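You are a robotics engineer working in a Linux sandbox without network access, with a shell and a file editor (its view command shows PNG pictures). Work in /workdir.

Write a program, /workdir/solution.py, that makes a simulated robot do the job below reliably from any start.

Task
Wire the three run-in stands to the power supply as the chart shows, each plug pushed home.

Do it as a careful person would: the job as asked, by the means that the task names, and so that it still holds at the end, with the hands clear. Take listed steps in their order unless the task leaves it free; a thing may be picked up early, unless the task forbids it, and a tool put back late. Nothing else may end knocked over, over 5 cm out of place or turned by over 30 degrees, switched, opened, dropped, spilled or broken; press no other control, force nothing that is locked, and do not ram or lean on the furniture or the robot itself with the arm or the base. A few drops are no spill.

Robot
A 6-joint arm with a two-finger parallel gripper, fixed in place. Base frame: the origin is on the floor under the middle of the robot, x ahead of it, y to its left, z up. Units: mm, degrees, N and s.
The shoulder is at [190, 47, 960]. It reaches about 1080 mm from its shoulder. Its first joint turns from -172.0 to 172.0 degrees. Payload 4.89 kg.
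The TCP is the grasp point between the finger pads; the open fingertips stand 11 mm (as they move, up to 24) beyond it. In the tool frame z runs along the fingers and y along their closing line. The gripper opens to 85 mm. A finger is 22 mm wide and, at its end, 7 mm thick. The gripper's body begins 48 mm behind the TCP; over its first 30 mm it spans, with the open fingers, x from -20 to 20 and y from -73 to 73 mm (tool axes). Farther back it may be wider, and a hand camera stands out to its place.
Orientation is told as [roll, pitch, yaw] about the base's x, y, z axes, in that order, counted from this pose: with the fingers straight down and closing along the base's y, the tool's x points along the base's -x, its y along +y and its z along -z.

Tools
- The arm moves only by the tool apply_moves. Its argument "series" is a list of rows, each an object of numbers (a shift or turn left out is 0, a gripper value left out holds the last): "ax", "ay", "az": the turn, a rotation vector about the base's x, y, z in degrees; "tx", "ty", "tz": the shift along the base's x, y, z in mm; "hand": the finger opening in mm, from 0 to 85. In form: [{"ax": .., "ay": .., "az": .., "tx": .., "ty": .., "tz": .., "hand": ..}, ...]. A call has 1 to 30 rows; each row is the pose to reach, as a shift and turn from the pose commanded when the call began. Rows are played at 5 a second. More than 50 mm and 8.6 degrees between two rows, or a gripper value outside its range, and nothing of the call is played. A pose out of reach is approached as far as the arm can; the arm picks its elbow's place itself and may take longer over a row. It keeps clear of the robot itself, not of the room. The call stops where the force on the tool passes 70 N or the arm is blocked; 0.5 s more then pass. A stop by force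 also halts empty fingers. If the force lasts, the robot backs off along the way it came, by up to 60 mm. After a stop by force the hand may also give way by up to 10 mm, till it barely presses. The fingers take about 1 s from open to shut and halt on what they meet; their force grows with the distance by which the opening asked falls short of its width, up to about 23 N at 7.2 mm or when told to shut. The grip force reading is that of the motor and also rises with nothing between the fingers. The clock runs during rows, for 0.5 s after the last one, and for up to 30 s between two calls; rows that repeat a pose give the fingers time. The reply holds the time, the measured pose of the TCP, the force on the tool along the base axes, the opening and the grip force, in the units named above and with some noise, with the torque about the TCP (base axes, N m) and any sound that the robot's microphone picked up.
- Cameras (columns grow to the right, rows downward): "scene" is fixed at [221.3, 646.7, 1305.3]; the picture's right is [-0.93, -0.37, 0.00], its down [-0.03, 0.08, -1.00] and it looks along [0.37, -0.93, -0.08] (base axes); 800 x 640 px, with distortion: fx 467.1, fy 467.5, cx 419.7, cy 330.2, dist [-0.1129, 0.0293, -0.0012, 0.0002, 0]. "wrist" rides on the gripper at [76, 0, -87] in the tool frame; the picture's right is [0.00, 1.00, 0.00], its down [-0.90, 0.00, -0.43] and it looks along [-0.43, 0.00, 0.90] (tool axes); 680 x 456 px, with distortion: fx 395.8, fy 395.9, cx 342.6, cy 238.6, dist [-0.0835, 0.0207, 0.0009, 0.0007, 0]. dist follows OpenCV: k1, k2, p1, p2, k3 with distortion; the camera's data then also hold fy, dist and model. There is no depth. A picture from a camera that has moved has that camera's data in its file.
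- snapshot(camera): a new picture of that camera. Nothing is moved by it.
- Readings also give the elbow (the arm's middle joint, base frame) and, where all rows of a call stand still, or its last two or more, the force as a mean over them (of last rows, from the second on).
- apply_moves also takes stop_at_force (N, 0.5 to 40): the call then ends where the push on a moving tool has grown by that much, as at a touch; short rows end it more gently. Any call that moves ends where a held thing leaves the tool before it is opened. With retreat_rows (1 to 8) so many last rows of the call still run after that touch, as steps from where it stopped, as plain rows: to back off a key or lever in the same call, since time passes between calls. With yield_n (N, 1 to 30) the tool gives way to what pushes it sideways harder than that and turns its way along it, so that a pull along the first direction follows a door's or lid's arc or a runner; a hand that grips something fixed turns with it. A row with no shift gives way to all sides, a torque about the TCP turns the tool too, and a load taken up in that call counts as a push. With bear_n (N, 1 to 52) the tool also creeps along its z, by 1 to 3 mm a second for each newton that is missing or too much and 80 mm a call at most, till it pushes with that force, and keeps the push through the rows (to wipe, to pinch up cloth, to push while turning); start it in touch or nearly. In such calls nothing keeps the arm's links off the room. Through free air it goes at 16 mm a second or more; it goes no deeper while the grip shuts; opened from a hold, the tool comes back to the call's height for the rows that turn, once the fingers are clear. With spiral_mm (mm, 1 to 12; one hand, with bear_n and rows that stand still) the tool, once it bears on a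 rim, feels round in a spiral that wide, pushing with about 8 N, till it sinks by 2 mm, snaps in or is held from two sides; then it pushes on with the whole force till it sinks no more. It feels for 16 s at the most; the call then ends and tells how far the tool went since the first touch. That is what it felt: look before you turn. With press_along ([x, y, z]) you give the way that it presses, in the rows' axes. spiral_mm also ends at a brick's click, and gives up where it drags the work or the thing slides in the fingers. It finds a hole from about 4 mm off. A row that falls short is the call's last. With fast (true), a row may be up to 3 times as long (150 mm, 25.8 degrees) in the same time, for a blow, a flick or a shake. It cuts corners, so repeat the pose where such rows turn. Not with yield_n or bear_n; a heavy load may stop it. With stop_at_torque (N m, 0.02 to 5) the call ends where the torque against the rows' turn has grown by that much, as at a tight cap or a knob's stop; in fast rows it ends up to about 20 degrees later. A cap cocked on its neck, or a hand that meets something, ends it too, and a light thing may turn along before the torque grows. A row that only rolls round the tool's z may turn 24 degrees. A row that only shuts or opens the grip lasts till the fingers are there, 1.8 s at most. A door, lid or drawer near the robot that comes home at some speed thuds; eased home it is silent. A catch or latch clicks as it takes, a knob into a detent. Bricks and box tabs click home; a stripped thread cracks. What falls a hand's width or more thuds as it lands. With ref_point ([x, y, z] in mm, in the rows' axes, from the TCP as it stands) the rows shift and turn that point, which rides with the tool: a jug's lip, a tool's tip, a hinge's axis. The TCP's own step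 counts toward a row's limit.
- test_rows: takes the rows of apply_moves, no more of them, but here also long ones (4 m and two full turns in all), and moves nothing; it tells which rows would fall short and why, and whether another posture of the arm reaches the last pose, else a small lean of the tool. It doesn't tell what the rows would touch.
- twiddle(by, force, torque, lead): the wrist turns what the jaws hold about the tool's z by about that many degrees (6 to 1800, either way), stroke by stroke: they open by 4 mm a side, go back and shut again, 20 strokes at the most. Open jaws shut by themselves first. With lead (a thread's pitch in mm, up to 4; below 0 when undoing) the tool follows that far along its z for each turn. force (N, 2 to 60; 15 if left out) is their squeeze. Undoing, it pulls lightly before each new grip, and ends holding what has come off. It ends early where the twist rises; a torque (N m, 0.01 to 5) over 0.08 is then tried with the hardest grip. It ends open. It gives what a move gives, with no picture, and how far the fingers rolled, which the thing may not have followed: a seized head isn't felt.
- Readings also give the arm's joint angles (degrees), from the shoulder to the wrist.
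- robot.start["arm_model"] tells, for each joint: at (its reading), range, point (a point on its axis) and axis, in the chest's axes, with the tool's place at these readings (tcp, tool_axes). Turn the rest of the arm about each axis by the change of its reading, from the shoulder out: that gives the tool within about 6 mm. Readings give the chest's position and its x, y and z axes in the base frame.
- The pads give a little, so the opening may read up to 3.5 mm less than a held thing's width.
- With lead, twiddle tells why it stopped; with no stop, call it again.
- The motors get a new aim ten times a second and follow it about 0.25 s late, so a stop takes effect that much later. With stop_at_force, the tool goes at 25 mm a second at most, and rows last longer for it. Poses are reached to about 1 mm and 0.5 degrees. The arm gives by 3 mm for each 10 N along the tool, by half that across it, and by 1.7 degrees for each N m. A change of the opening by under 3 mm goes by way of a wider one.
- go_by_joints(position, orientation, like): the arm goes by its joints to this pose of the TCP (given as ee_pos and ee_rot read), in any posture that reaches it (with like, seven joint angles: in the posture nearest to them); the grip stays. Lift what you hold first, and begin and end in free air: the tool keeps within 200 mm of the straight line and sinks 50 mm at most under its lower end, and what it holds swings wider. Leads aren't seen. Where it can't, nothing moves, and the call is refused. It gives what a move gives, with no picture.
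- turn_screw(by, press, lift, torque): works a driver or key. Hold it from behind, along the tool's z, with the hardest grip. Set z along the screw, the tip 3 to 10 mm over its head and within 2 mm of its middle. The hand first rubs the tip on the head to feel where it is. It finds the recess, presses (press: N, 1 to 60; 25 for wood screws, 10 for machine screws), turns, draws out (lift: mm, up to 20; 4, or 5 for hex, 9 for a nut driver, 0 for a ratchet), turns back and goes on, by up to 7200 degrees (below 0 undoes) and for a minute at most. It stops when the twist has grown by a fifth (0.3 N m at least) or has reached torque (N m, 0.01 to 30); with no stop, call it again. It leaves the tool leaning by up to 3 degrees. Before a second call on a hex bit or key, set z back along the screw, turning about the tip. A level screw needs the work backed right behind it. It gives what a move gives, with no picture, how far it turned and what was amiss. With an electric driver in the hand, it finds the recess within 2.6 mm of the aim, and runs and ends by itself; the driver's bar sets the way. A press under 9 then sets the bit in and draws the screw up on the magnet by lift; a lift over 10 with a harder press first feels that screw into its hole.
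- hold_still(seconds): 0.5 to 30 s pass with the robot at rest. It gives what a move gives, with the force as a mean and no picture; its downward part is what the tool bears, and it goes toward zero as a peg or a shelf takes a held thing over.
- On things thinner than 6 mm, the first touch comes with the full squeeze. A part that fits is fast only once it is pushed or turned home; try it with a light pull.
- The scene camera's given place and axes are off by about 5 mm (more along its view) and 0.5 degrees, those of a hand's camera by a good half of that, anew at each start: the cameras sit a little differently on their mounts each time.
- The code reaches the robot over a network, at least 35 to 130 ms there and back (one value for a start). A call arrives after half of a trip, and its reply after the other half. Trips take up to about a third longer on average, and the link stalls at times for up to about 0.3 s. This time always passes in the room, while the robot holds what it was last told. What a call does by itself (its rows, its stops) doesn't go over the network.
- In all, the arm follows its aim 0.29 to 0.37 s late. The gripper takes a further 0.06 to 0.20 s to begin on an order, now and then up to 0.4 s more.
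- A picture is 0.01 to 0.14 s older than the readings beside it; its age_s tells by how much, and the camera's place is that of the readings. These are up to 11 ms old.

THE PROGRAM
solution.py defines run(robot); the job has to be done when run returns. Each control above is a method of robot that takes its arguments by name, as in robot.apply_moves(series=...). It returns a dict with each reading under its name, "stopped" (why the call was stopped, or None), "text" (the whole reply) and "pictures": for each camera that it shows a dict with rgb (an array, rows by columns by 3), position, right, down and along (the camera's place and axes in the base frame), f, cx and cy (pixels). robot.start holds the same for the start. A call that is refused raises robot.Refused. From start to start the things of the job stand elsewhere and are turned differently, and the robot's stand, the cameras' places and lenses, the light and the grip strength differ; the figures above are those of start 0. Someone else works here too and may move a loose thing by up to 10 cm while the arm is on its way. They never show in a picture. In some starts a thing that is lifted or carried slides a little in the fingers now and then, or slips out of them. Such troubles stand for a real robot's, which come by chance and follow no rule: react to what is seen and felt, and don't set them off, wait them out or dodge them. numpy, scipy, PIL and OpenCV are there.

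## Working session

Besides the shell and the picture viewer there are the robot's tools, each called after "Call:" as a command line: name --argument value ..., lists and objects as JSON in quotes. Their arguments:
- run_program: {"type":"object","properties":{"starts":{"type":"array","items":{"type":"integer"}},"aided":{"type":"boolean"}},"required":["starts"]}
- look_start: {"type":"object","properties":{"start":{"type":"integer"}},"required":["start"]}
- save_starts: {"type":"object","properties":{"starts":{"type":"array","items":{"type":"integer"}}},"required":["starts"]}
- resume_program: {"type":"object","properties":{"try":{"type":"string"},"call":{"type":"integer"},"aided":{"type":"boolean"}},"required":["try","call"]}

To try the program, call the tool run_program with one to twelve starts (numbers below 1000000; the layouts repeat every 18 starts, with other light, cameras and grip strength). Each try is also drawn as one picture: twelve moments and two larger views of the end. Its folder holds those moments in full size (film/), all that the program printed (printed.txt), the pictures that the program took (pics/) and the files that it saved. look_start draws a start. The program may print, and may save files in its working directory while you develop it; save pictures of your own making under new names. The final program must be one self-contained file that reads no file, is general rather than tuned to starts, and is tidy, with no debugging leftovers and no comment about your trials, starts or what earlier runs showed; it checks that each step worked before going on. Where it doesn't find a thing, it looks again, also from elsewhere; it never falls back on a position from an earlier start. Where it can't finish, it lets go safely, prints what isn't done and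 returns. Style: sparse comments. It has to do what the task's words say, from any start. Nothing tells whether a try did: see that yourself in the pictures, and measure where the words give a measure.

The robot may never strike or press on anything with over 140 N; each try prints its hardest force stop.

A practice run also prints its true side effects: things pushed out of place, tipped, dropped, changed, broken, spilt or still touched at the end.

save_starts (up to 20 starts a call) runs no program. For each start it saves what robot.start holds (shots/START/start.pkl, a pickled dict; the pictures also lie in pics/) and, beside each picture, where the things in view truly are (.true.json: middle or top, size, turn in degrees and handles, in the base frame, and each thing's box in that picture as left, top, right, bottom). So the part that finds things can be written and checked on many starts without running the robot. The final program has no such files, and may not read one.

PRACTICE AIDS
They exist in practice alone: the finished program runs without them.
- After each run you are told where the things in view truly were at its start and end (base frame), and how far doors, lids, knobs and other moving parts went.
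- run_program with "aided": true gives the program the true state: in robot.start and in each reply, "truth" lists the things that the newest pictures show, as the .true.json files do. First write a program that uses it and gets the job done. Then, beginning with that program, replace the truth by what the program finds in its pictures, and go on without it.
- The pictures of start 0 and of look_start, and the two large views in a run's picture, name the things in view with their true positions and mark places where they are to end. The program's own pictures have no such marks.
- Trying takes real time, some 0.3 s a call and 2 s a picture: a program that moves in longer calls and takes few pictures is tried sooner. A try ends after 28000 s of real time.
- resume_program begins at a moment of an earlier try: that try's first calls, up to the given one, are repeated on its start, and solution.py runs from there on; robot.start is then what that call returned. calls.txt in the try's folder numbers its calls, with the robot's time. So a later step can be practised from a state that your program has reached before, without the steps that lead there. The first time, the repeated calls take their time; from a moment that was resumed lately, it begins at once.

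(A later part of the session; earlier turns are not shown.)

View /workdir/pics/mw0.png

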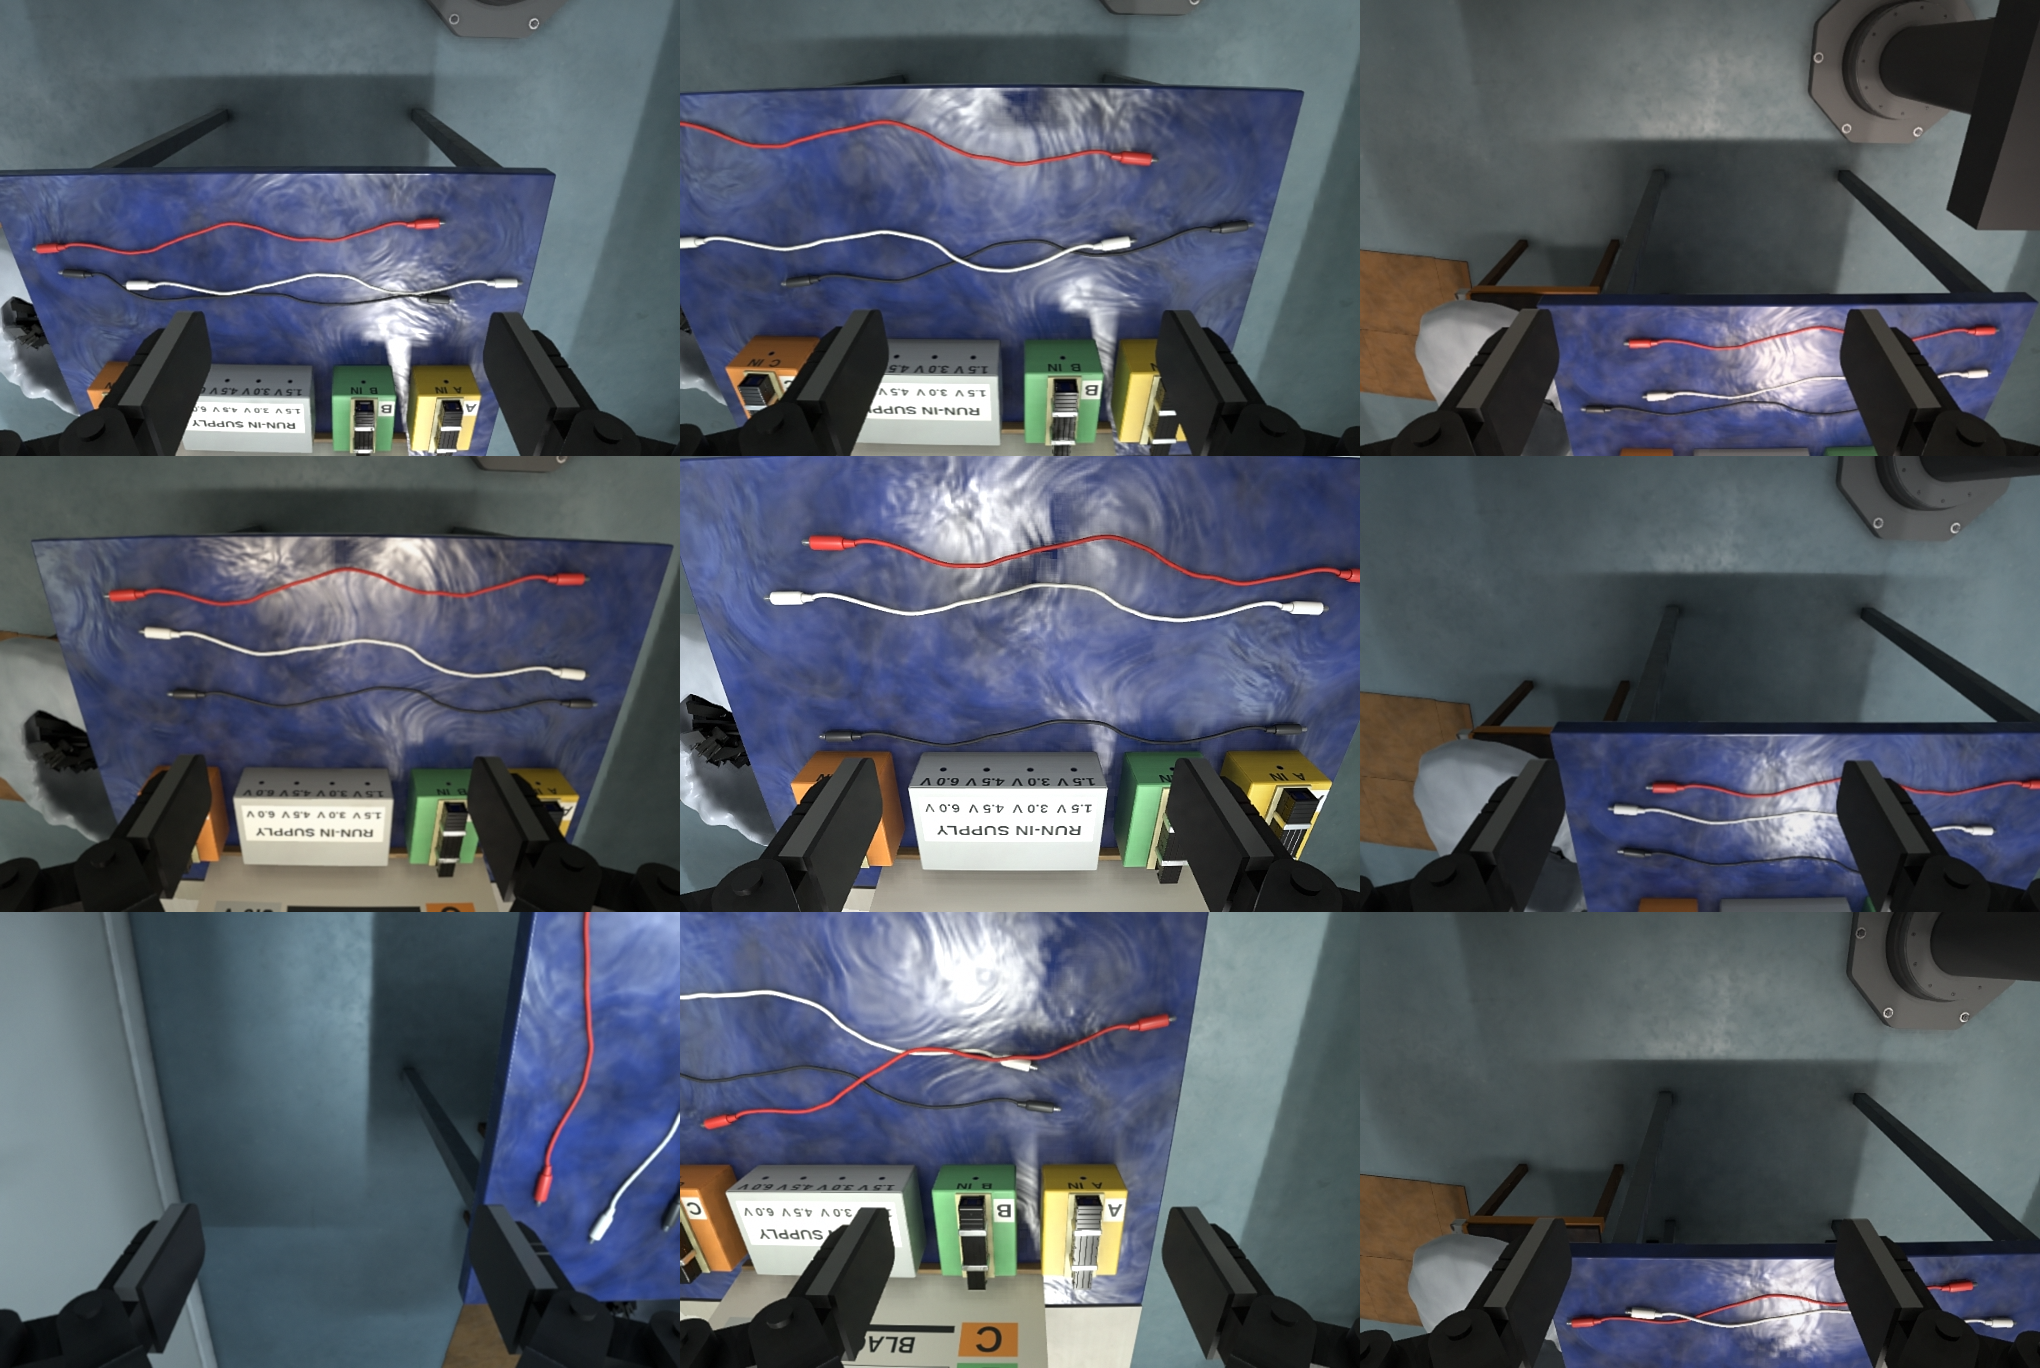

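View /workdir/pics/ms0.png

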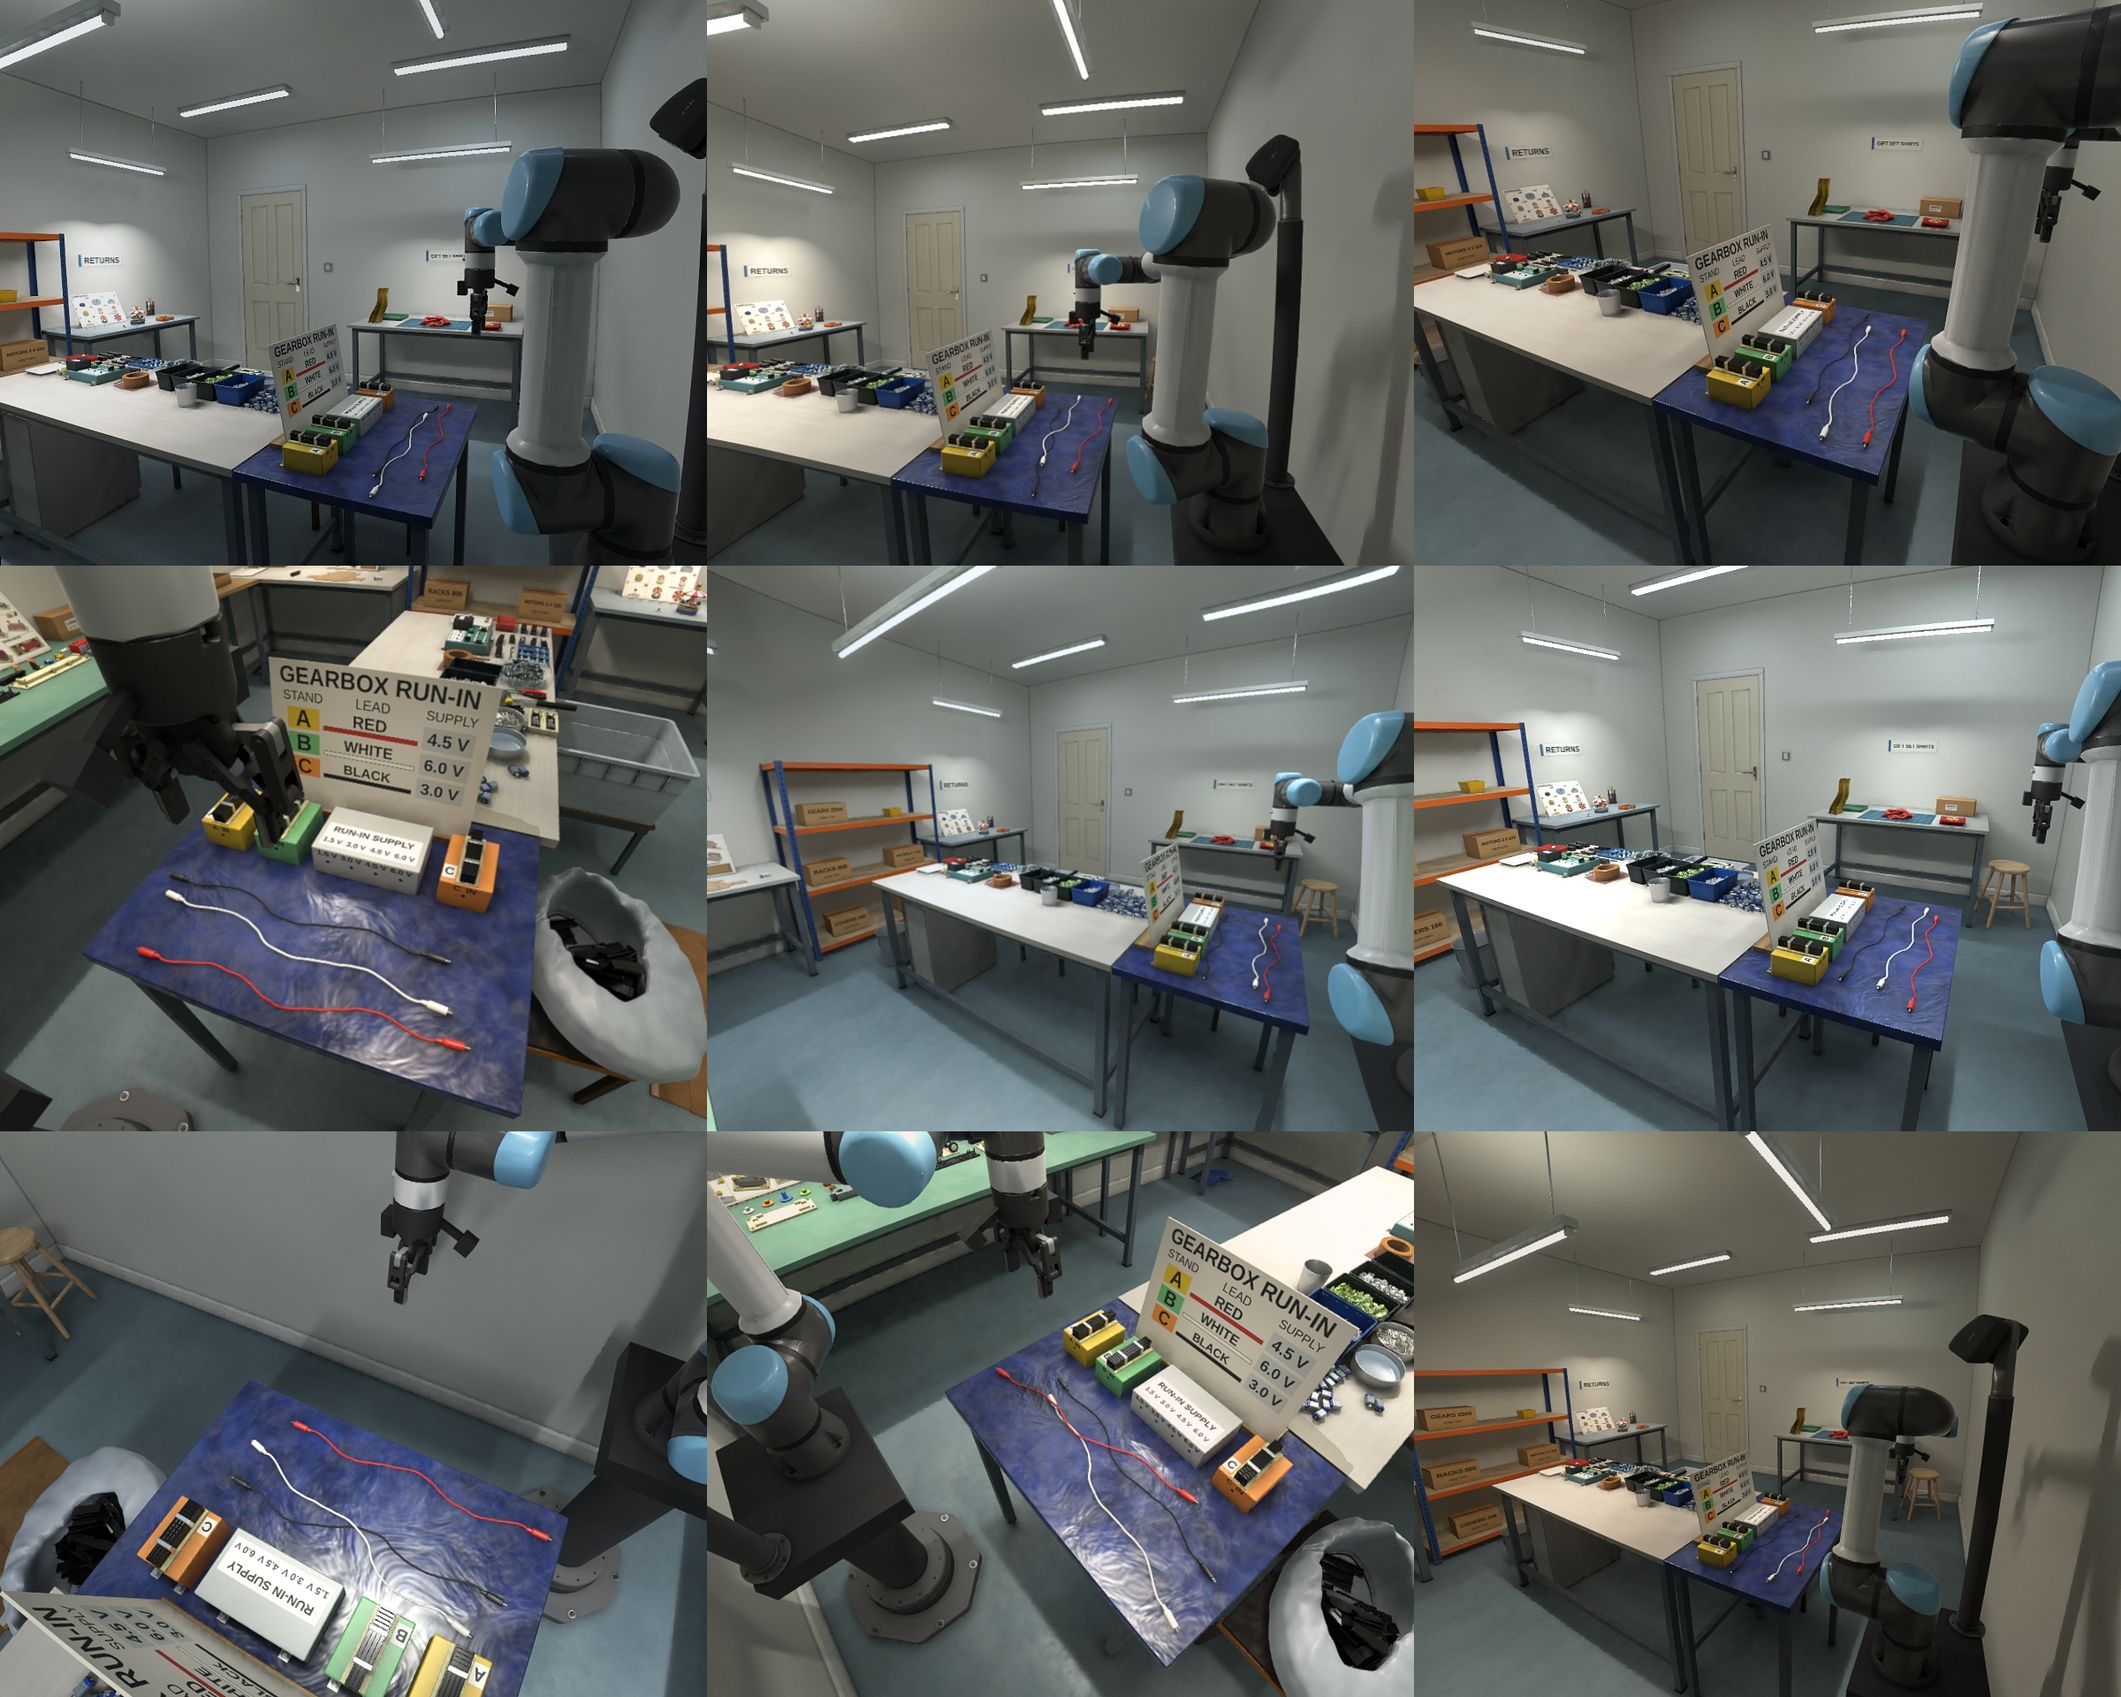

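View /workdir/pics/mw1.png

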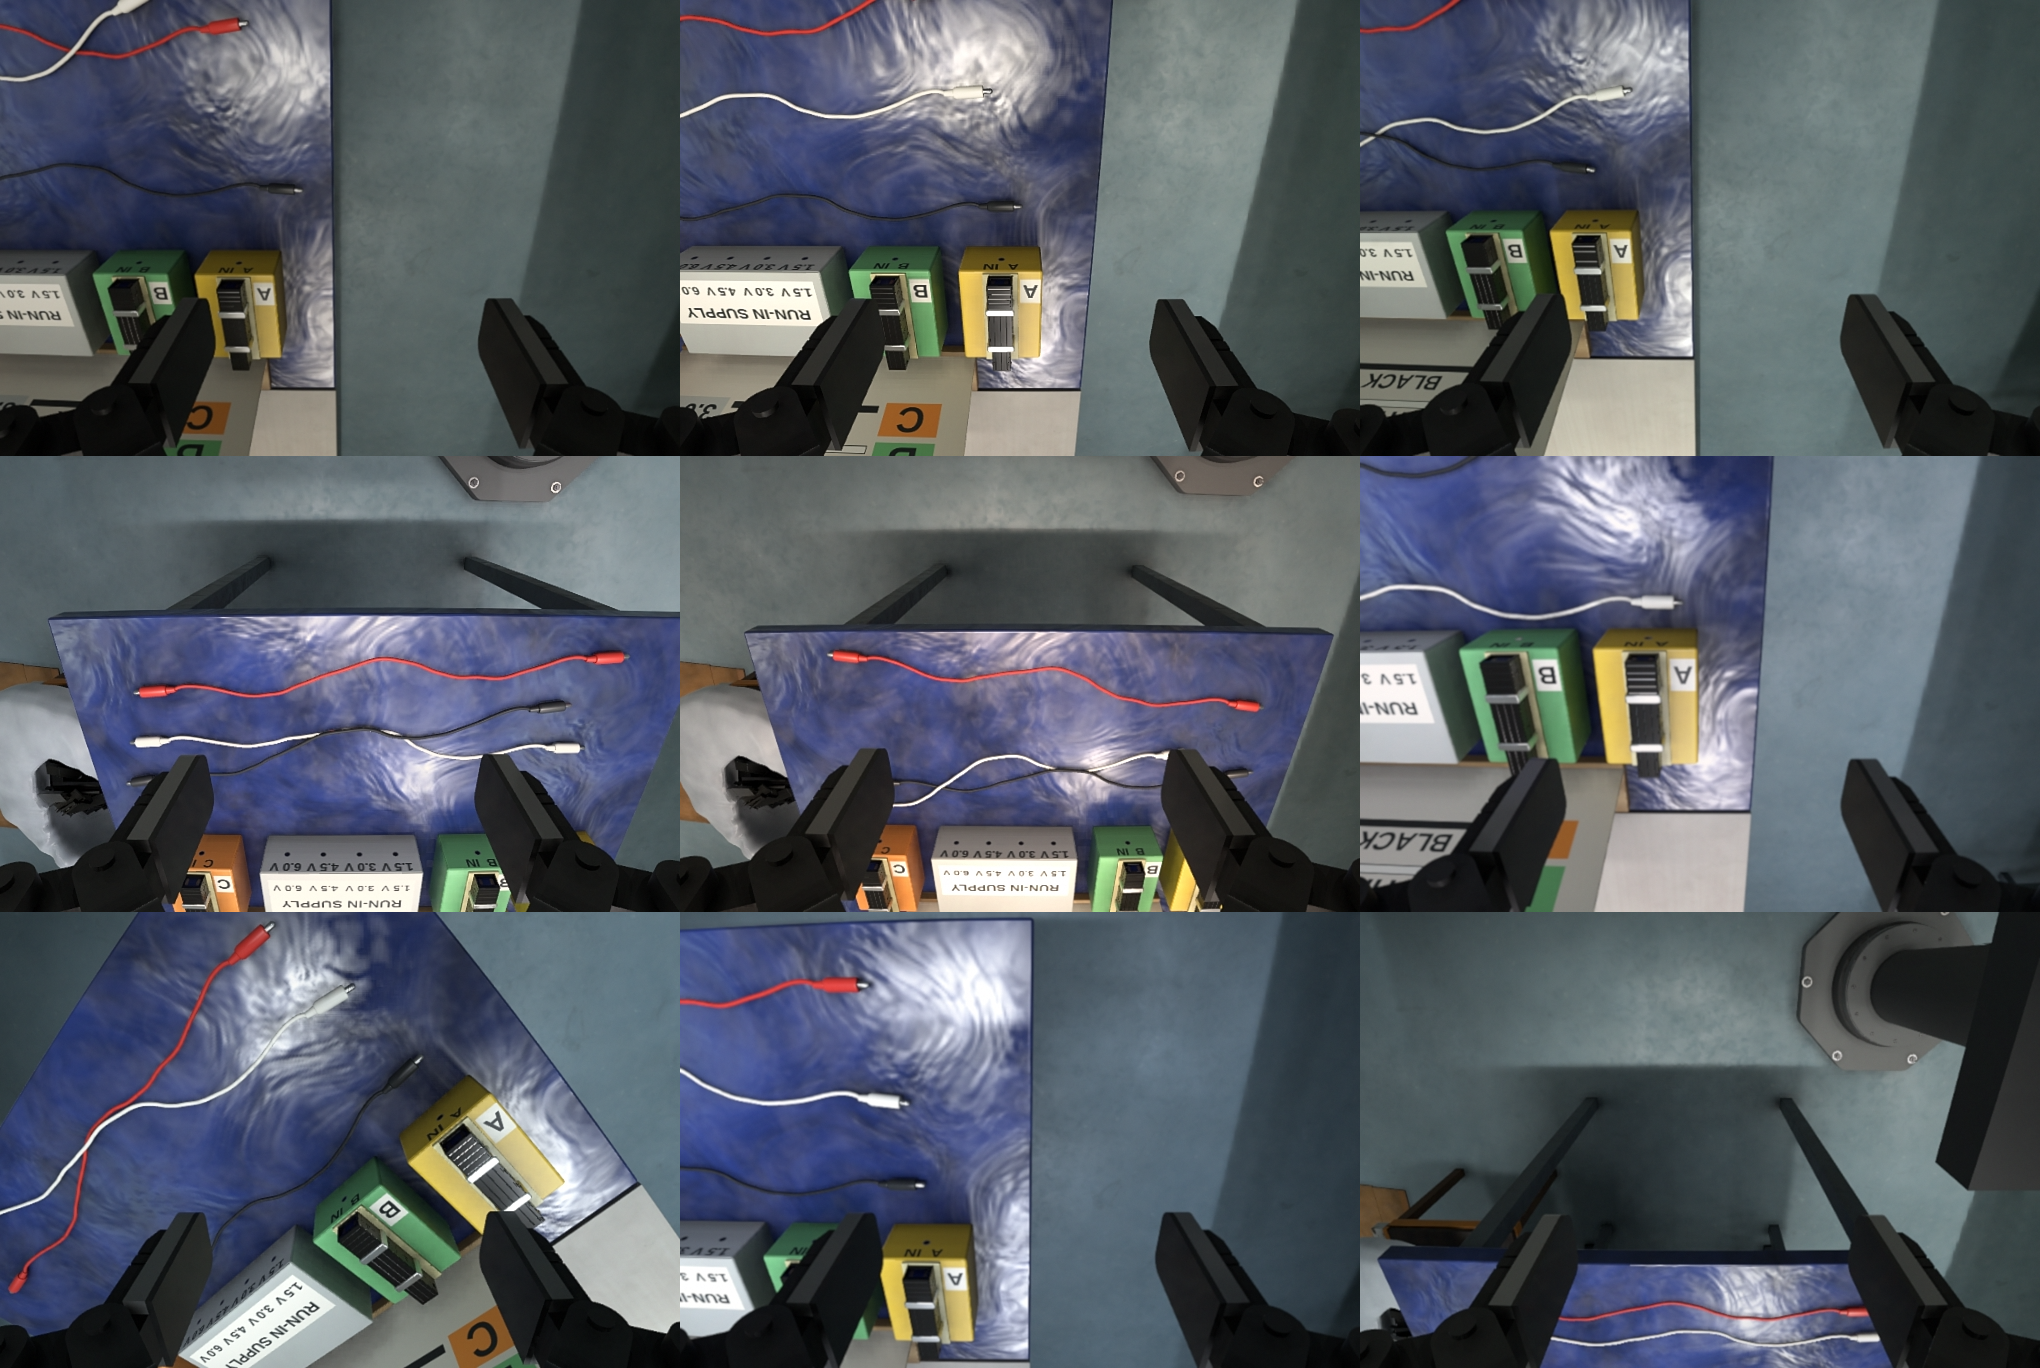

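View /workdir/pics/ms1.png

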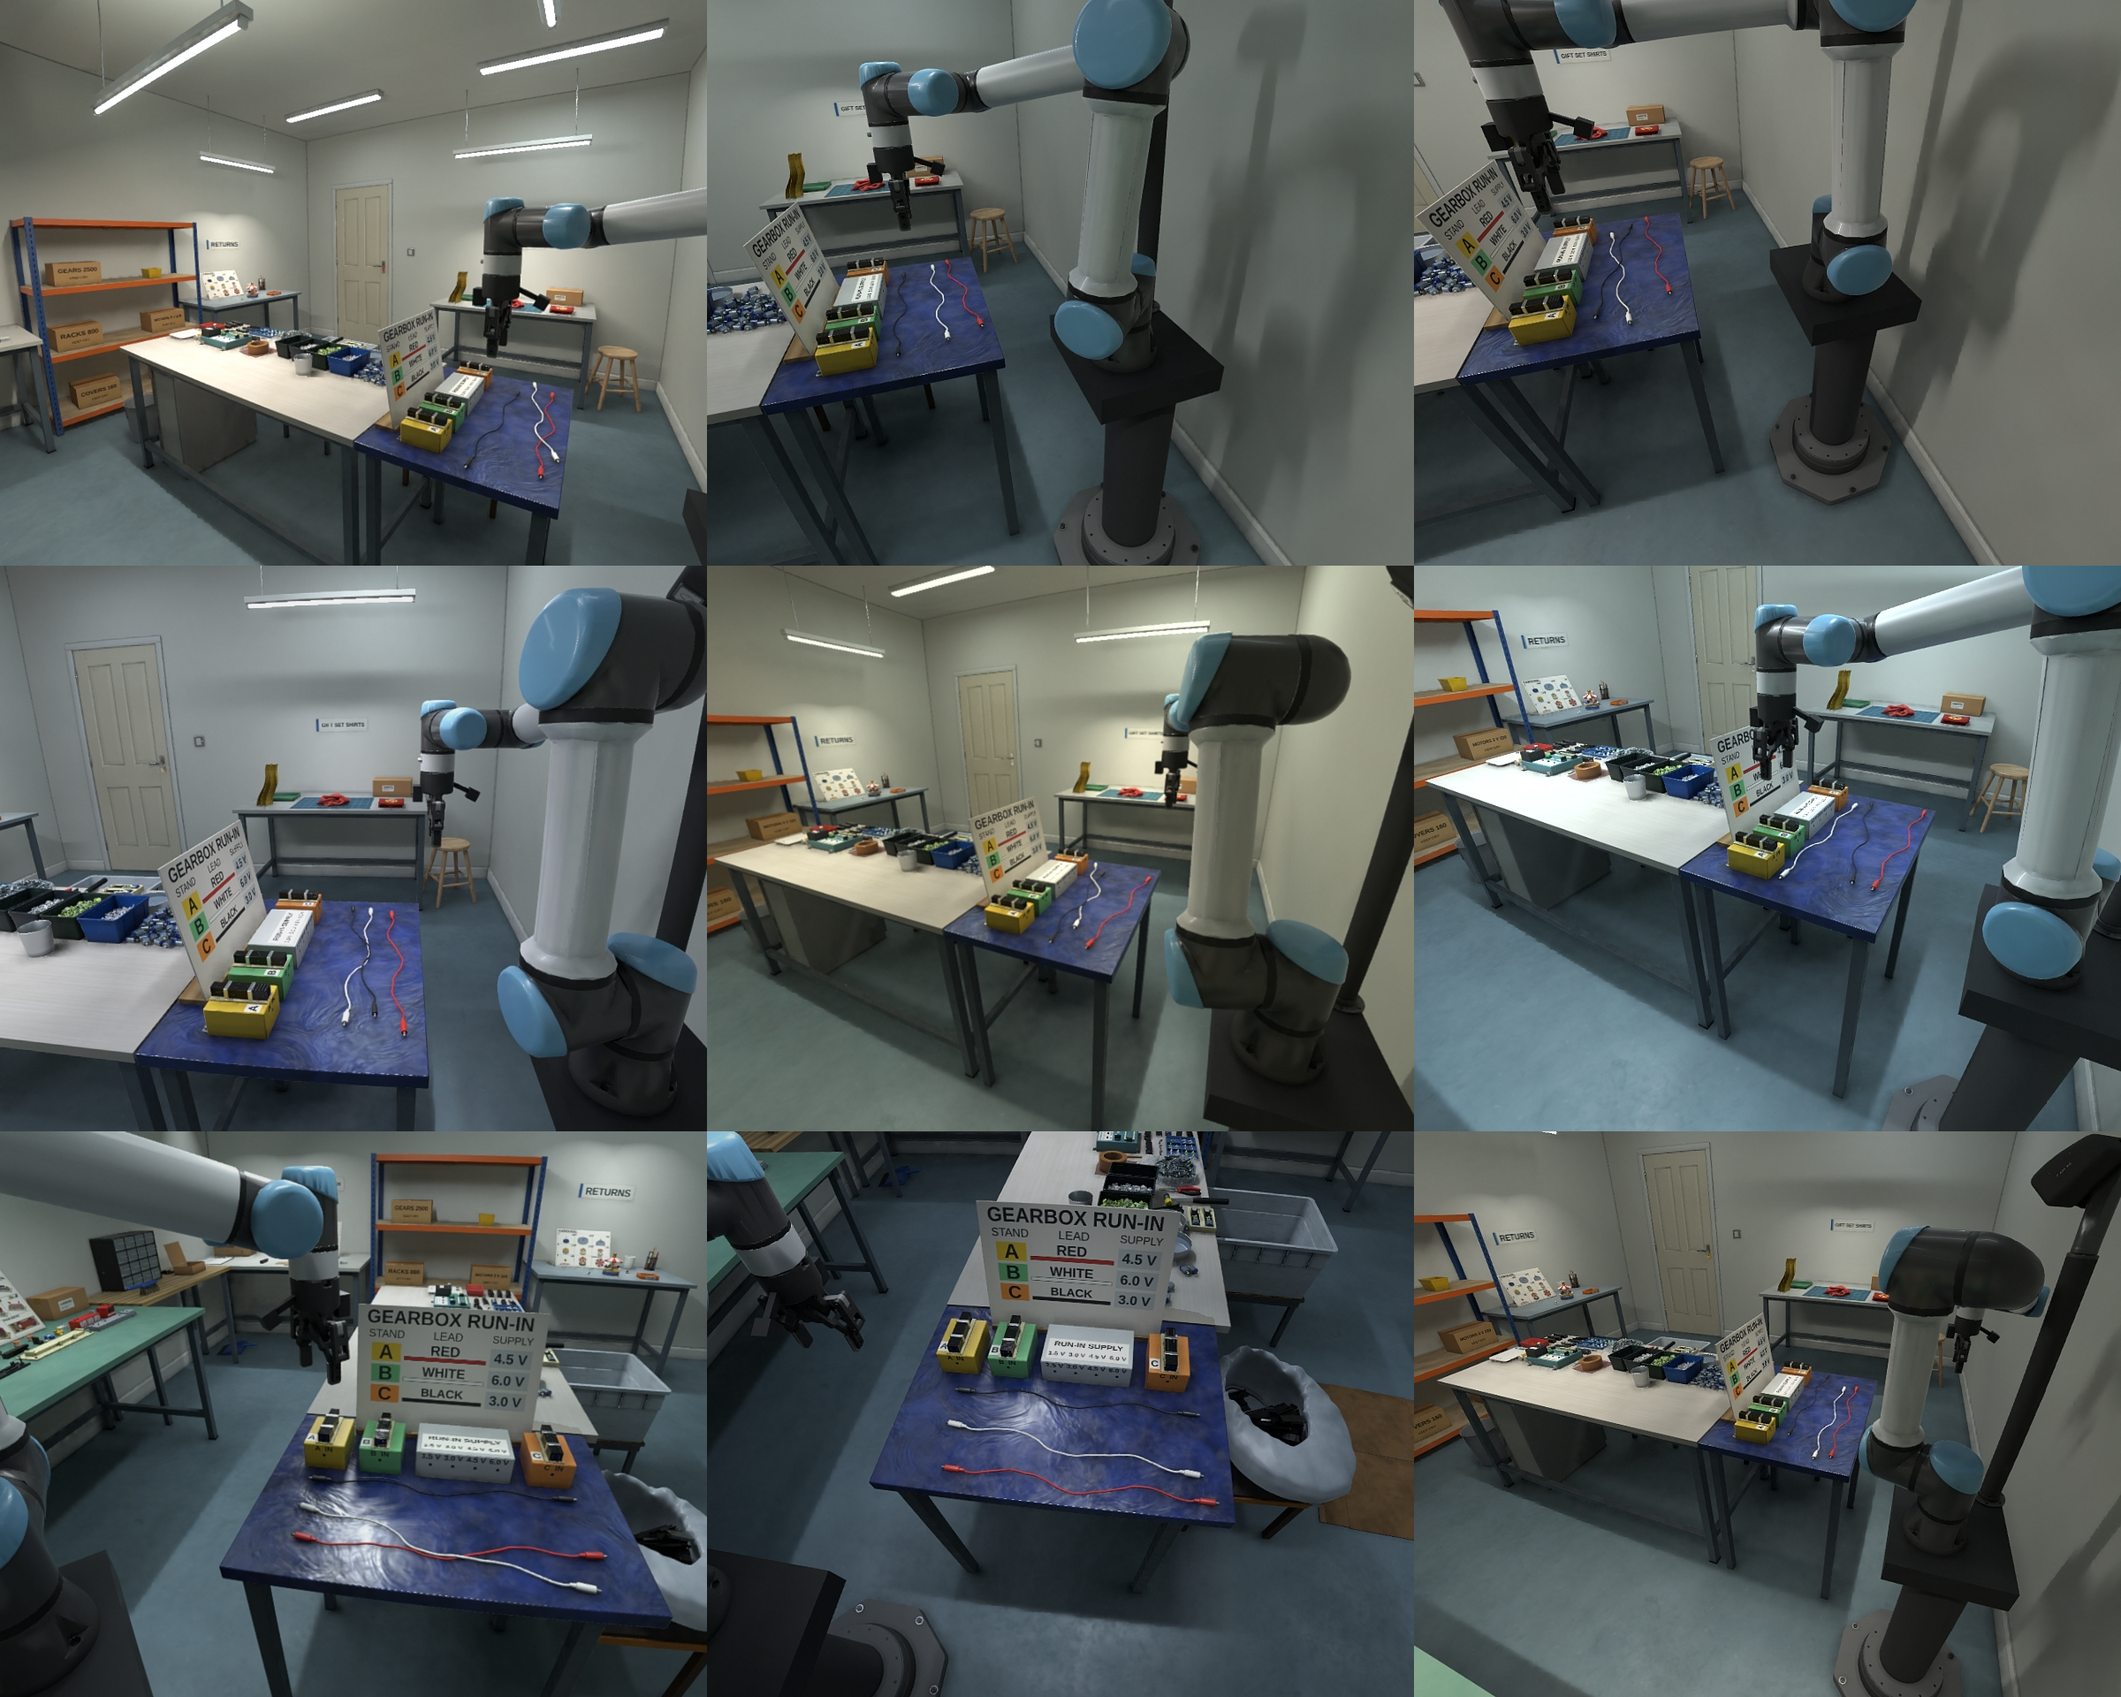

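```bash
cd /workdir; python3 -c "
import json
for i in range(18):
    T={}
    for c in ['scene','wrist']:
        for t in json.load(open(f'shots/{i}/pics/000_{c}.true.json'))['things']:
            T[(t['name'],tuple(t['centre']))]=t
    print(i,[(k[0][:7],k[1],t.get('yaw')) for k,t in T.items() if 'lead' not in k[0]])
"
```

```text
0 [('red plu', (464.0, -296.0, 754.0), 4.0), ('red plu', (499.0, -794.0, 754.0), -176.0), ('white p', (550.0, -181.0, 754.0), 1.0), ('white p', (556.0, -681.0, 754.0), -179.0), ('black p', (576.0, -270.0, 754.0), -4.0), ('black p', (539.0, -768.0, 754.0), 176.0)]
1 [('red plu', (419.0, -205.0, 754.0), -4.0), ('red plu', (378.0, -703.0, 754.0), 175.0), ('white p', (514.0, -216.0, 754.0), -1.0), ('white p', (513.0, -709.0, 754.0), -176.0), ('black p', (493.0, -88.0, 754.0), 8.0), ('black p', (564.0, -581.0, 754.0), -172.0)]
2 [('red plu', (344.0, -118.0, 754.0), 2.0), ('red plu', (361.0, -617.0, 754.0), -178.0), ('white p', (429.0, -101.0, 754.0), 5.0), ('white p', (467.0, -599.0, 754.0), -176.0), ('black p', (499.0, -200.0, 754.0), 0.0), ('black p', (498.0, -699.0, 754.0), 180.0)]
3 [('red plu', (391.0, -209.0, 754.0), 3.0), ('red plu', (412.0, -708.0, 754.0), -178.0), ('white p', (505.0, -178.0, 754.0), -5.0), ('white p', (457.0, -675.0, 754.0), 174.0), ('black p', (546.0, -156.0, 754.0), -1.0), ('black p', (537.0, -655.0, 754.0), 179.0)]
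4 [('red plu', (350.0, -206.0, 754.0), -3.0), ('red plu', (324.0, -705.0, 754.0), 177.0), ('white p', (382.0, -255.0, 754.0), -1.0), ('white p', (373.0, -754.0, 754.0), 179.0), ('black p', (519.0, -234.0, 754.0), 1.0), ('black p', (528.0, -733.0, 754.0), -179.0), ('run-in ', (738.0, -500.0, 902.0), -90.0)]
5 [('red plu', (477.0, -121.0, 754.0), 0.0), ('red plu', (477.0, -621.0, 754.0), 180.0), ('white p', (558.0, -176.0, 754.0), -5.0), ('white p', (515.0, -674.0, 754.0), 175.0), ('black p', (651.0, -173.0, 754.0), -6.0), ('black p', (595.0, -669.0, 754.0), 173.0)]
6 [('red plu', (235.0, 310.0, 754.0), 90.0), ('red plu', (734.0, 308.0, 754.0), -91.0), ('white p', (307.0, 518.0, 754.0), -101.0), ('white p', (786.0, 387.0, 754.0), 76.0), ('black p', (273.0, 450.0, 754.0), 86.0), ('black p', (770.0, 468.0, 754.0), -92.0)]
7 [('red plu', (485.0, -35.0, 754.0), 12.0), ('red plu', (591.0, -523.0, 754.0), -168.0), ('white p', (527.0, -175.0, 754.0), -14.0), ('white p', (407.0, -660.0, 754.0), 166.0), ('black p', (576.0, -149.0, 754.0), -7.0), ('black p', (512.0, -644.0, 754.0), 172.0)]
8 [('red plu', (446.0, -268.0, 754.0), 7.0), ('red plu', (507.0, -764.0, 754.0), -174.0), ('white p', (518.0, -184.0, 754.0), -3.0), ('white p', (489.0, -681.0, 754.0), -180.0), ('black p', (659.0, -171.0, 754.0), -3.0), ('black p', (634.0, -669.0, 754.0), 177.0)]
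9 [('red plu', (451.0, -196.0, 754.0), 7.0), ('red plu', (469.0, -693.0, 754.0), -178.0), ('white p', (426.0, -284.0, 754.0), 24.0), ('black p', (620.0, -149.0, 754.0), -4.0), ('black p', (586.0, -648.0, 754.0), 176.0)]
10 [('red plu', (333.0, -319.0, 754.0), 7.0), ('white p', (425.0, -282.0, 754.0), 3.0), ('black p', (548.0, -251.0, 754.0), 0.0)]
11 [('red plu', (462.0, -171.0, 754.0), 7.0), ('white p', (565.0, -77.0, 754.0), 10.0), ('white p', (644.0, -570.0, 754.0), -171.0), ('black p', (646.0, -126.0, 754.0), 173.0), ('black p', (583.0, -621.0, 754.0), -8.0)]
12 [('red plu', (395.0, -154.0, 754.0), 5.0), ('red plu', (433.0, -652.0, 754.0), -176.0), ('white p', (510.0, -174.0, 754.0), 0.0), ('white p', (499.0, -673.0, 754.0), -177.0), ('black p', (455.0, -206.0, 754.0), -173.0), ('black p', (557.0, -693.0, 754.0), 12.0)]
13 [('red plu', (494.0, -235.0, 754.0), -7.0), ('red plu', (430.0, -731.0, 754.0), 172.0), ('white p', (568.0, -317.0, 754.0), 7.0), ('black p', (601.0, -222.0, 754.0), -173.0), ('black p', (617.0, -716.0, 754.0), -2.0)]
14 [('red plu', (404.0, -154.0, 754.0), -2.0), ('red plu', (384.0, -653.0, 754.0), 177.0), ('white p', (623.0, -93.0, 754.0), -1.0), ('white p', (613.0, -593.0, 754.0), 179.0), ('black p', (461.0, -155.0, 754.0), 13.0), ('run-in ', (838.0, -350.0, 902.0), -90.0)]
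15 [('red plu', (459.0, 16.0, 754.0), 37.0), ('red plu', (831.0, -321.0, 754.0), -133.0), ('white p', (505.0, 79.0, 754.0), 31.0), ('white p', (757.0, -350.0, 754.0), 36.0), ('black p', (569.0, 145.0, 754.0), 46.0), ('black p', (927.0, -204.0, 754.0), -135.0), ('run-in ', (911.0, 133.0, 902.0), -45.0)]
16 [('red plu', (400.0, -355.0, 754.0), -1.0), ('red plu', (386.0, -855.0, 754.0), 178.0), ('white p', (505.0, -332.0, 754.0), -7.0), ('white p', (443.0, -827.0, 754.0), 173.0), ('black p', (597.0, -327.0, 754.0), -1.0), ('black p', (590.0, -826.0, 754.0), 179.0)]
17 [('red plu', (376.0, -275.0, 754.0), 1.0), ('white p', (428.0, -252.0, 754.0), 1.0), ('black p', (548.0, -357.0, 754.0), -2.0)]
```

```bash
mkdir -p /workdir/dev; cd /workdir; cat > dev/base.py <<'EOF'
import math
import numpy as np
import cv2
from scipy.spatial.transform import Rotation as Rot

DOWN = np.diag([-1.0, 1.0, -1.0])

def rot_of(rpy):
    return Rot.from_euler('xyz', rpy, degrees=True).as_matrix() @ DOWN

def tool(yaw, pitch=0.0):
    return rot_of([0, pitch, yaw])

class Arm:
    def __init__(self, robot):
        self.robot = robot
        self.take(robot.start)
        self.cp, self.cR = self.p.copy(), self.R.copy()
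    def take(self, r):
        self.last = r
        self.p = np.array(r['ee_pos'], float)
        self.R = rot_of(r['ee_rot'])
        return r
    def rows(self, p, R, hand=None, step=45.0, turn=8.0):
        d = np.asarray(p, float) - self.cp
        w = Rot.from_matrix(R @ self.cR.T).as_rotvec(degrees=True)
        n = max(1, math.ceil(np.linalg.norm(d) / step), math.ceil(np.linalg.norm(w) / turn))
        out = []
        for i in range(1, n + 1):
            row = dict(zip(('tx', 'ty', 'tz', 'ax', 'ay', 'az'), map(float, np.r_[d, w] * i / n)))
            if hand is not None: row['hand'] = hand
            out.append(row)
        return out
    def go(self, p, R=None, hand=None, step=45.0, turn=8.0, hold=0, **kw):
        R = self.cR if R is None else R
        rows = self.rows(p, R, hand, step, turn)
        rows += [rows[-1]] * hold
        r = self.take(self.robot.apply_moves(series=rows, **kw))
        if r['stopped']:
            self.cp, self.cR = self.p.copy(), self.R.copy()
        else:
            self.cp, self.cR = np.array(p, float), R
        return r
EOF
cat dev/base.py > solution.py; cat >> solution.py <<'EOF'

def run(robot):
    import pickle, os
    print(os.getcwd(), [a for a in dir(robot) if not a.startswith('_')])
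    a = Arm(robot)
    log = []
    def snap(name):
        r = robot.snapshot(camera='wrist')
        log.append((name, r))
        print(name, r['text'])
    r = a.go([520, -480, 1050], tool(0, -25)); print(r['text'], list(r['pictures'])); snap('chart')
    r = a.go([520, -480, 950], tool(0, -40)); print(r['text']); snap('chart2')
    for y in (-220, -330, -480, -650):
        r = a.go([600, y, 860], tool(0, -20)); print(r['text']); snap('box')
    r = a.go([600, -480, 860], tool(0, 0)); snap('box0')
    r = a.go([640, -480, 830], tool(0, 0), hand=12, hold=5); print(r['text']); snap('box1')
    r = a.go([464, -296, 860], tool(94, 0), hand=40); print(r['text']); snap('plug')
    r = a.go([464, -296, 790], tool(94, 0), hand=40); snap('plug')
    r = a.go([464, -296, 790], tool(4, 0), hand=40); snap('plug')
    log.append(('scene', robot.snapshot(camera='scene')))
    print(robot.test_rows(series=[{'tx': 500}]))
    pickle.dump(log, open('log.pkl', 'wb'))
EOF
```

```text
(no output)
```

Call:
run_program --starts '[0]' --aided true

```text
start 0: the program ran to its end; ended at 22 s after 24 calls; force stops 0; side effects: none; picture: runs/002_start0/film.png
truly, at the start (base frame, mm): red lead middle [485.0, -545.0, 751.0]; red plug middle [464.0, -296.0, 754.0], turned 4.0 degrees; red plug middle [499.0, -794.0, 754.0], turned -176.0 degrees; white lead middle [557.0, -430.0, 751.0]; white plug middle [550.0, -181.0, 754.0], turned 1.0 degrees; white plug middle [556.0, -681.0, 754.0], turned -179.0 degrees; black lead middle [574.0, -523.0, 752.0]; black plug middle [576.0, -270.0, 754.0], turned -4.0 degrees; black plug middle [539.0, -768.0, 754.0], turned 176.0 degrees
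truly, at the end (base frame, mm): red lead middle [485.0, -545.0, 751.0]; red plug middle [464.0, -296.0, 754.0], turned 4.0 degrees; white lead middle [557.0, -430.0, 751.0]; white plug middle [550.0, -181.0, 754.0], turned 1.0 degrees; black lead middle [574.0, -523.0, 752.0]; black plug middle [576.0, -270.0, 754.0], turned -4.0 degrees
0, 960.0]
chest axes: [[1.0, -0.0001, 0.0], [0.0001, 1.0, 0.0], [0.0, 0.0, 1.0]]
box taken
box0 taken
time: 14.2
ee_pos: [640.3, -480.3, 832.0]
ee_rot: [0.0, 0.0, 0.2]
wrist_force: [-0.8, 0.3, 0.5]
mean force: [0.24, -0.09, -0.23]
torque: [0.03, 0.0, -0.04]
gripper_width: 11.5
grip_force: 0.0
joint angles: [-49.8, 44.5, 0.0, 74.3, 118.9, 90.0, -50.0]
elbow: [258.9, -219.9, 1264.1]
joints allow a turn about the tool's z of: [220.0, -120.0]
chest position: [0.1, 0.1, 960.0]
chest axes: [[1.0, 0.0, 0.0], [0.0, 1.0, 0.0], [0.0, 0.0, 1.0]]
box1 taken
time: 17.5
ee_pos: [462.8, -296.4, 859.8]
ee_rot: [-0.3, 0.1, 93.9]
wrist_force: [-0.4, 1.1, -0.4]
torque: [-0.01, -0.02, -0.02]
gripper_width: 39.6
grip_force: 0.0
joint angles: [-52.0, 13.4, 0.0, 120.6, 134.2, 89.8, -145.9]
elbow: [126.2, -67.2, 1375.4]
joints allow a turn about the tool's z of: [320.0, -30.0]
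chest position: [0.1, 0.1, 960.0]
chest axes: [[1.0, 0.0, 0.0], [0.0, 1.0, 0.0], [0.0, 0.0, 1.0]]
plug taken
plug taken
plug taken
{'stopped': None, 'text': 'would fall short: row 1 (row 1: joint 3 at its end (1 is at the shoulder); short by 28.0 mm and 0.0 degrees; no clear posture reaches the last pose from here; it does with the tool turned by [2.0, -30.0, 0.0] degrees about the base axes)', 'would fall short': 'row 1 (row 1: joint 3 at its end (1 is at the shoulder); short by 28.0 mm and 0.0 degrees; no clear posture reaches the last pose from here; it does with the tool turned by [2.0, -30.0, 0.0] degrees about the base axes)', 'truth': [{'name': 'red lead', 'centre': [485.0, -545.0, 751.0], 'corners': [[465.0, -319.0, 754.0], [465.0, -319.0, 754.0], [498.0, -772.0, 754.0], [498.0, -772.0, 754.0]], 'top_z': 754.0}, {'name': 'red plug', 'centre': [464.0, -296.0, 754.0], 'size': [12.0, 12.0, 50.0], 'yaw': 4.0, 'tilt': 90, 'foot_top_z': [748.0, 761.0]}, {'name': 'white lead', 'centre': [557.0, -430.0, 751.0], 'corners': [[551.0, -204.0, 754.0], [551.0, -204.0, 754.0], [556.0, -658.0, 754.0], [556.0, -658.0, 754.0]], 'top_z': 754.0}, {'name': 'white plug', 'centre': [550.0, -181.0, 754.0], 'size': [12.0, 12.0, 50.0], 'yaw': 1.0, 'tilt': 90, 'foot_top_z': [748.0, 761.0]}, {'name': 'black lead', 'centre': [574.0, -523.0, 752.0], 'corners': [[575.0, -293.0, 754.0], [541.0, -746.0, 754.0], [541.0, -746.0, 754.0], [575.0, -293.0, 754.0]], 'top_z': 760.0}, {'name': 'black plug', 'centre': [576.0, -270.0, 754.0], 'size': [12.0, 12.0, 50.0], 'yaw': -4.0, 'tilt': 90, 'foot_top_z': [748.0, 760.0]}], 'pictures': {}}
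```

```bash
cd /workdir/runs/002_start0; ls . pics film; head -50 printed.txt; cat calls.txt | cut -c1-150; cd /workdir; cat > dev/mont.py <<'EOF'
import sys
from PIL import Image
out, cols, *fs = sys.argv[1:]
cols=int(cols)
ims=[Image.open(f).convert('RGB') for f in fs]
w=max(i.width for i in ims);h=max(i.height for i in ims)
M=Image.new('RGB',(w*cols,h*((len(ims)+cols-1)//cols)))
for k,i in enumerate(ims): M.paste(i,(w*(k%cols),h*(k//cols)))
M.save(out)
EOF
python3 dev/mont.py pics/m.png 3 $(ls runs/002_start0/pics/*wrist.png | tail -n 11)
```

```text
.:
calls.txt
film
film.png
log.pkl
pics
printed.txt
solution.py

film:
00_0s.png
01_0s.png
02_5s.png
03_5s.png
04_12s.png
05_12s.png
06_17s.png
07_17s.png
08_22s.png
09_22s.png
10_22s.png
11_22s.png

pics:
000_scene.json
000_scene.png
000_wrist.json
000_wrist.png
002_wrist.json
002_wrist.png
004_wrist.json
004_wrist.png
007_wrist.json
007_wrist.png
009_wrist.json
009_wrist.png
011_wrist.json
011_wrist.png
013_wrist.json
013_wrist.png
016_wrist.json
016_wrist.png
018_wrist.json
018_wrist.png
021_wrist.json
021_wrist.png
023_wrist.json
023_wrist.png
025_wrist.json
025_wrist.png
026_scene.json
026_scene.png
/workdir/runs/002_start0 ['Refused', 'start']
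time: 1.8
ee_pos: [518.3, -479.3, 1047.1]
ee_rot: [0.0, -24.8, 0.2]
wrist_force: [0.2, -0.4, -0.2]
torque: [-0.01, 0.02, 0.0]
gripper_width: 85.1
grip_force: 0.0
joint angles: [-66.3, 15.2, 0.0, 92.8, 118.4, 67.4, -64.4]
elbow: [112.1, -96.6, 1370.8]
joints allow a turn about the tool's z of: [240.0, -110.0]
chest position: [0.1, 0.1, 960.0]
chest axes: [[1.0, 0.0, 0.0], [0.0, 1.0, 0.0], [0.0, 0.0, 1.0]] []
chart taken
time: 3.2
ee_pos: [517.8, -479.6, 947.3]
ee_rot: [0.0, -40.1, 0.2]
wrist_force: [-0.1, -0.4, 0.2]
torque: [0.01, 0.01, 0.03]
gripper_width: 85.1
grip_force: 0.0
joint angles: [-71.5, 21.0, 0.0, 108.5, 144.3, 52.3, -66.6]
elbow: [117.2, -142.3, 1357.4]
joints allow a turn about the tool's z of: [240.0, -100.0]
chest position: [0.1, -0.0, 960.0]
chest axes: [[1.0, 0.0, 0.0], [0.0, 1.0, 0.0001], [0.0, -0.0001, 1.0]]
chart2 taken
time: 5.5
ee_pos: [601.7, -220.4, 860.7]
ee_rot: [-0.1, -19.8, -0.1]
wrist_force: [-0.8, 0.2, -0.1]
torque: [-0.03, -0.02, -0.04]
gripper_width: 85.1
grip_force: 0.0
joint angles: [-40.8, 19.4, 0.0, 120.3, 155.0, 77.3, -39.0]
elbow: [173.2, -85.6, 1361.0]
joints allow a turn about the tool's z of: [210.0, -130.0]
chest position: [0.1, 0.1, 960.0]
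chest axes: [[1.0, 0.0001, 0.0], [-0.0001, 1.0, 0.0], [0.0, 0.0, 1.0]]
box taken
time: 6.9
ee_pos: [600.5, -329.4, 859.1]
ee_rot: [0.1, -19.9, -0.1]
wrist_force: [-0.7, -0.3, 0.2]
torque: [0.0, -0.02, -0.03]
gripper_width: 85.1
grip_force: 0.0
joint angles: [-49.5, 24.9, 0.0, 111.1, 149.1, 75.0, -47.7]
elbow: [180.9, -133.0, 1344.1]
joints allow a turn about the tool's z of: [220.0, -120.0]
1 1.8 s apply_moves
2 1.8 s snapshot
3 3.2 s apply_moves
4 3.3 s snapshot
5 5.5 s apply_moves
6 5.5 s snapshot
7 6.9 s apply_moves
8 7.0 s snapshot
9 8.6 s apply_moves
10 8.6 s snapshot
11 10.2 s apply_moves
12 10.3 s snapshot
13 12.0 s apply_moves
14 12.1 s snapshot
15 14.2 s apply_moves
16 14.3 s snapshot
17 17.5 s apply_moves
18 17.6 s snapshot
19 18.7 s apply_moves
20 18.8 s snapshot
21 22.0 s apply_moves
22 22.1 s snapshot
23 22.1 s snapshot
24 22.2 s test_rows
```

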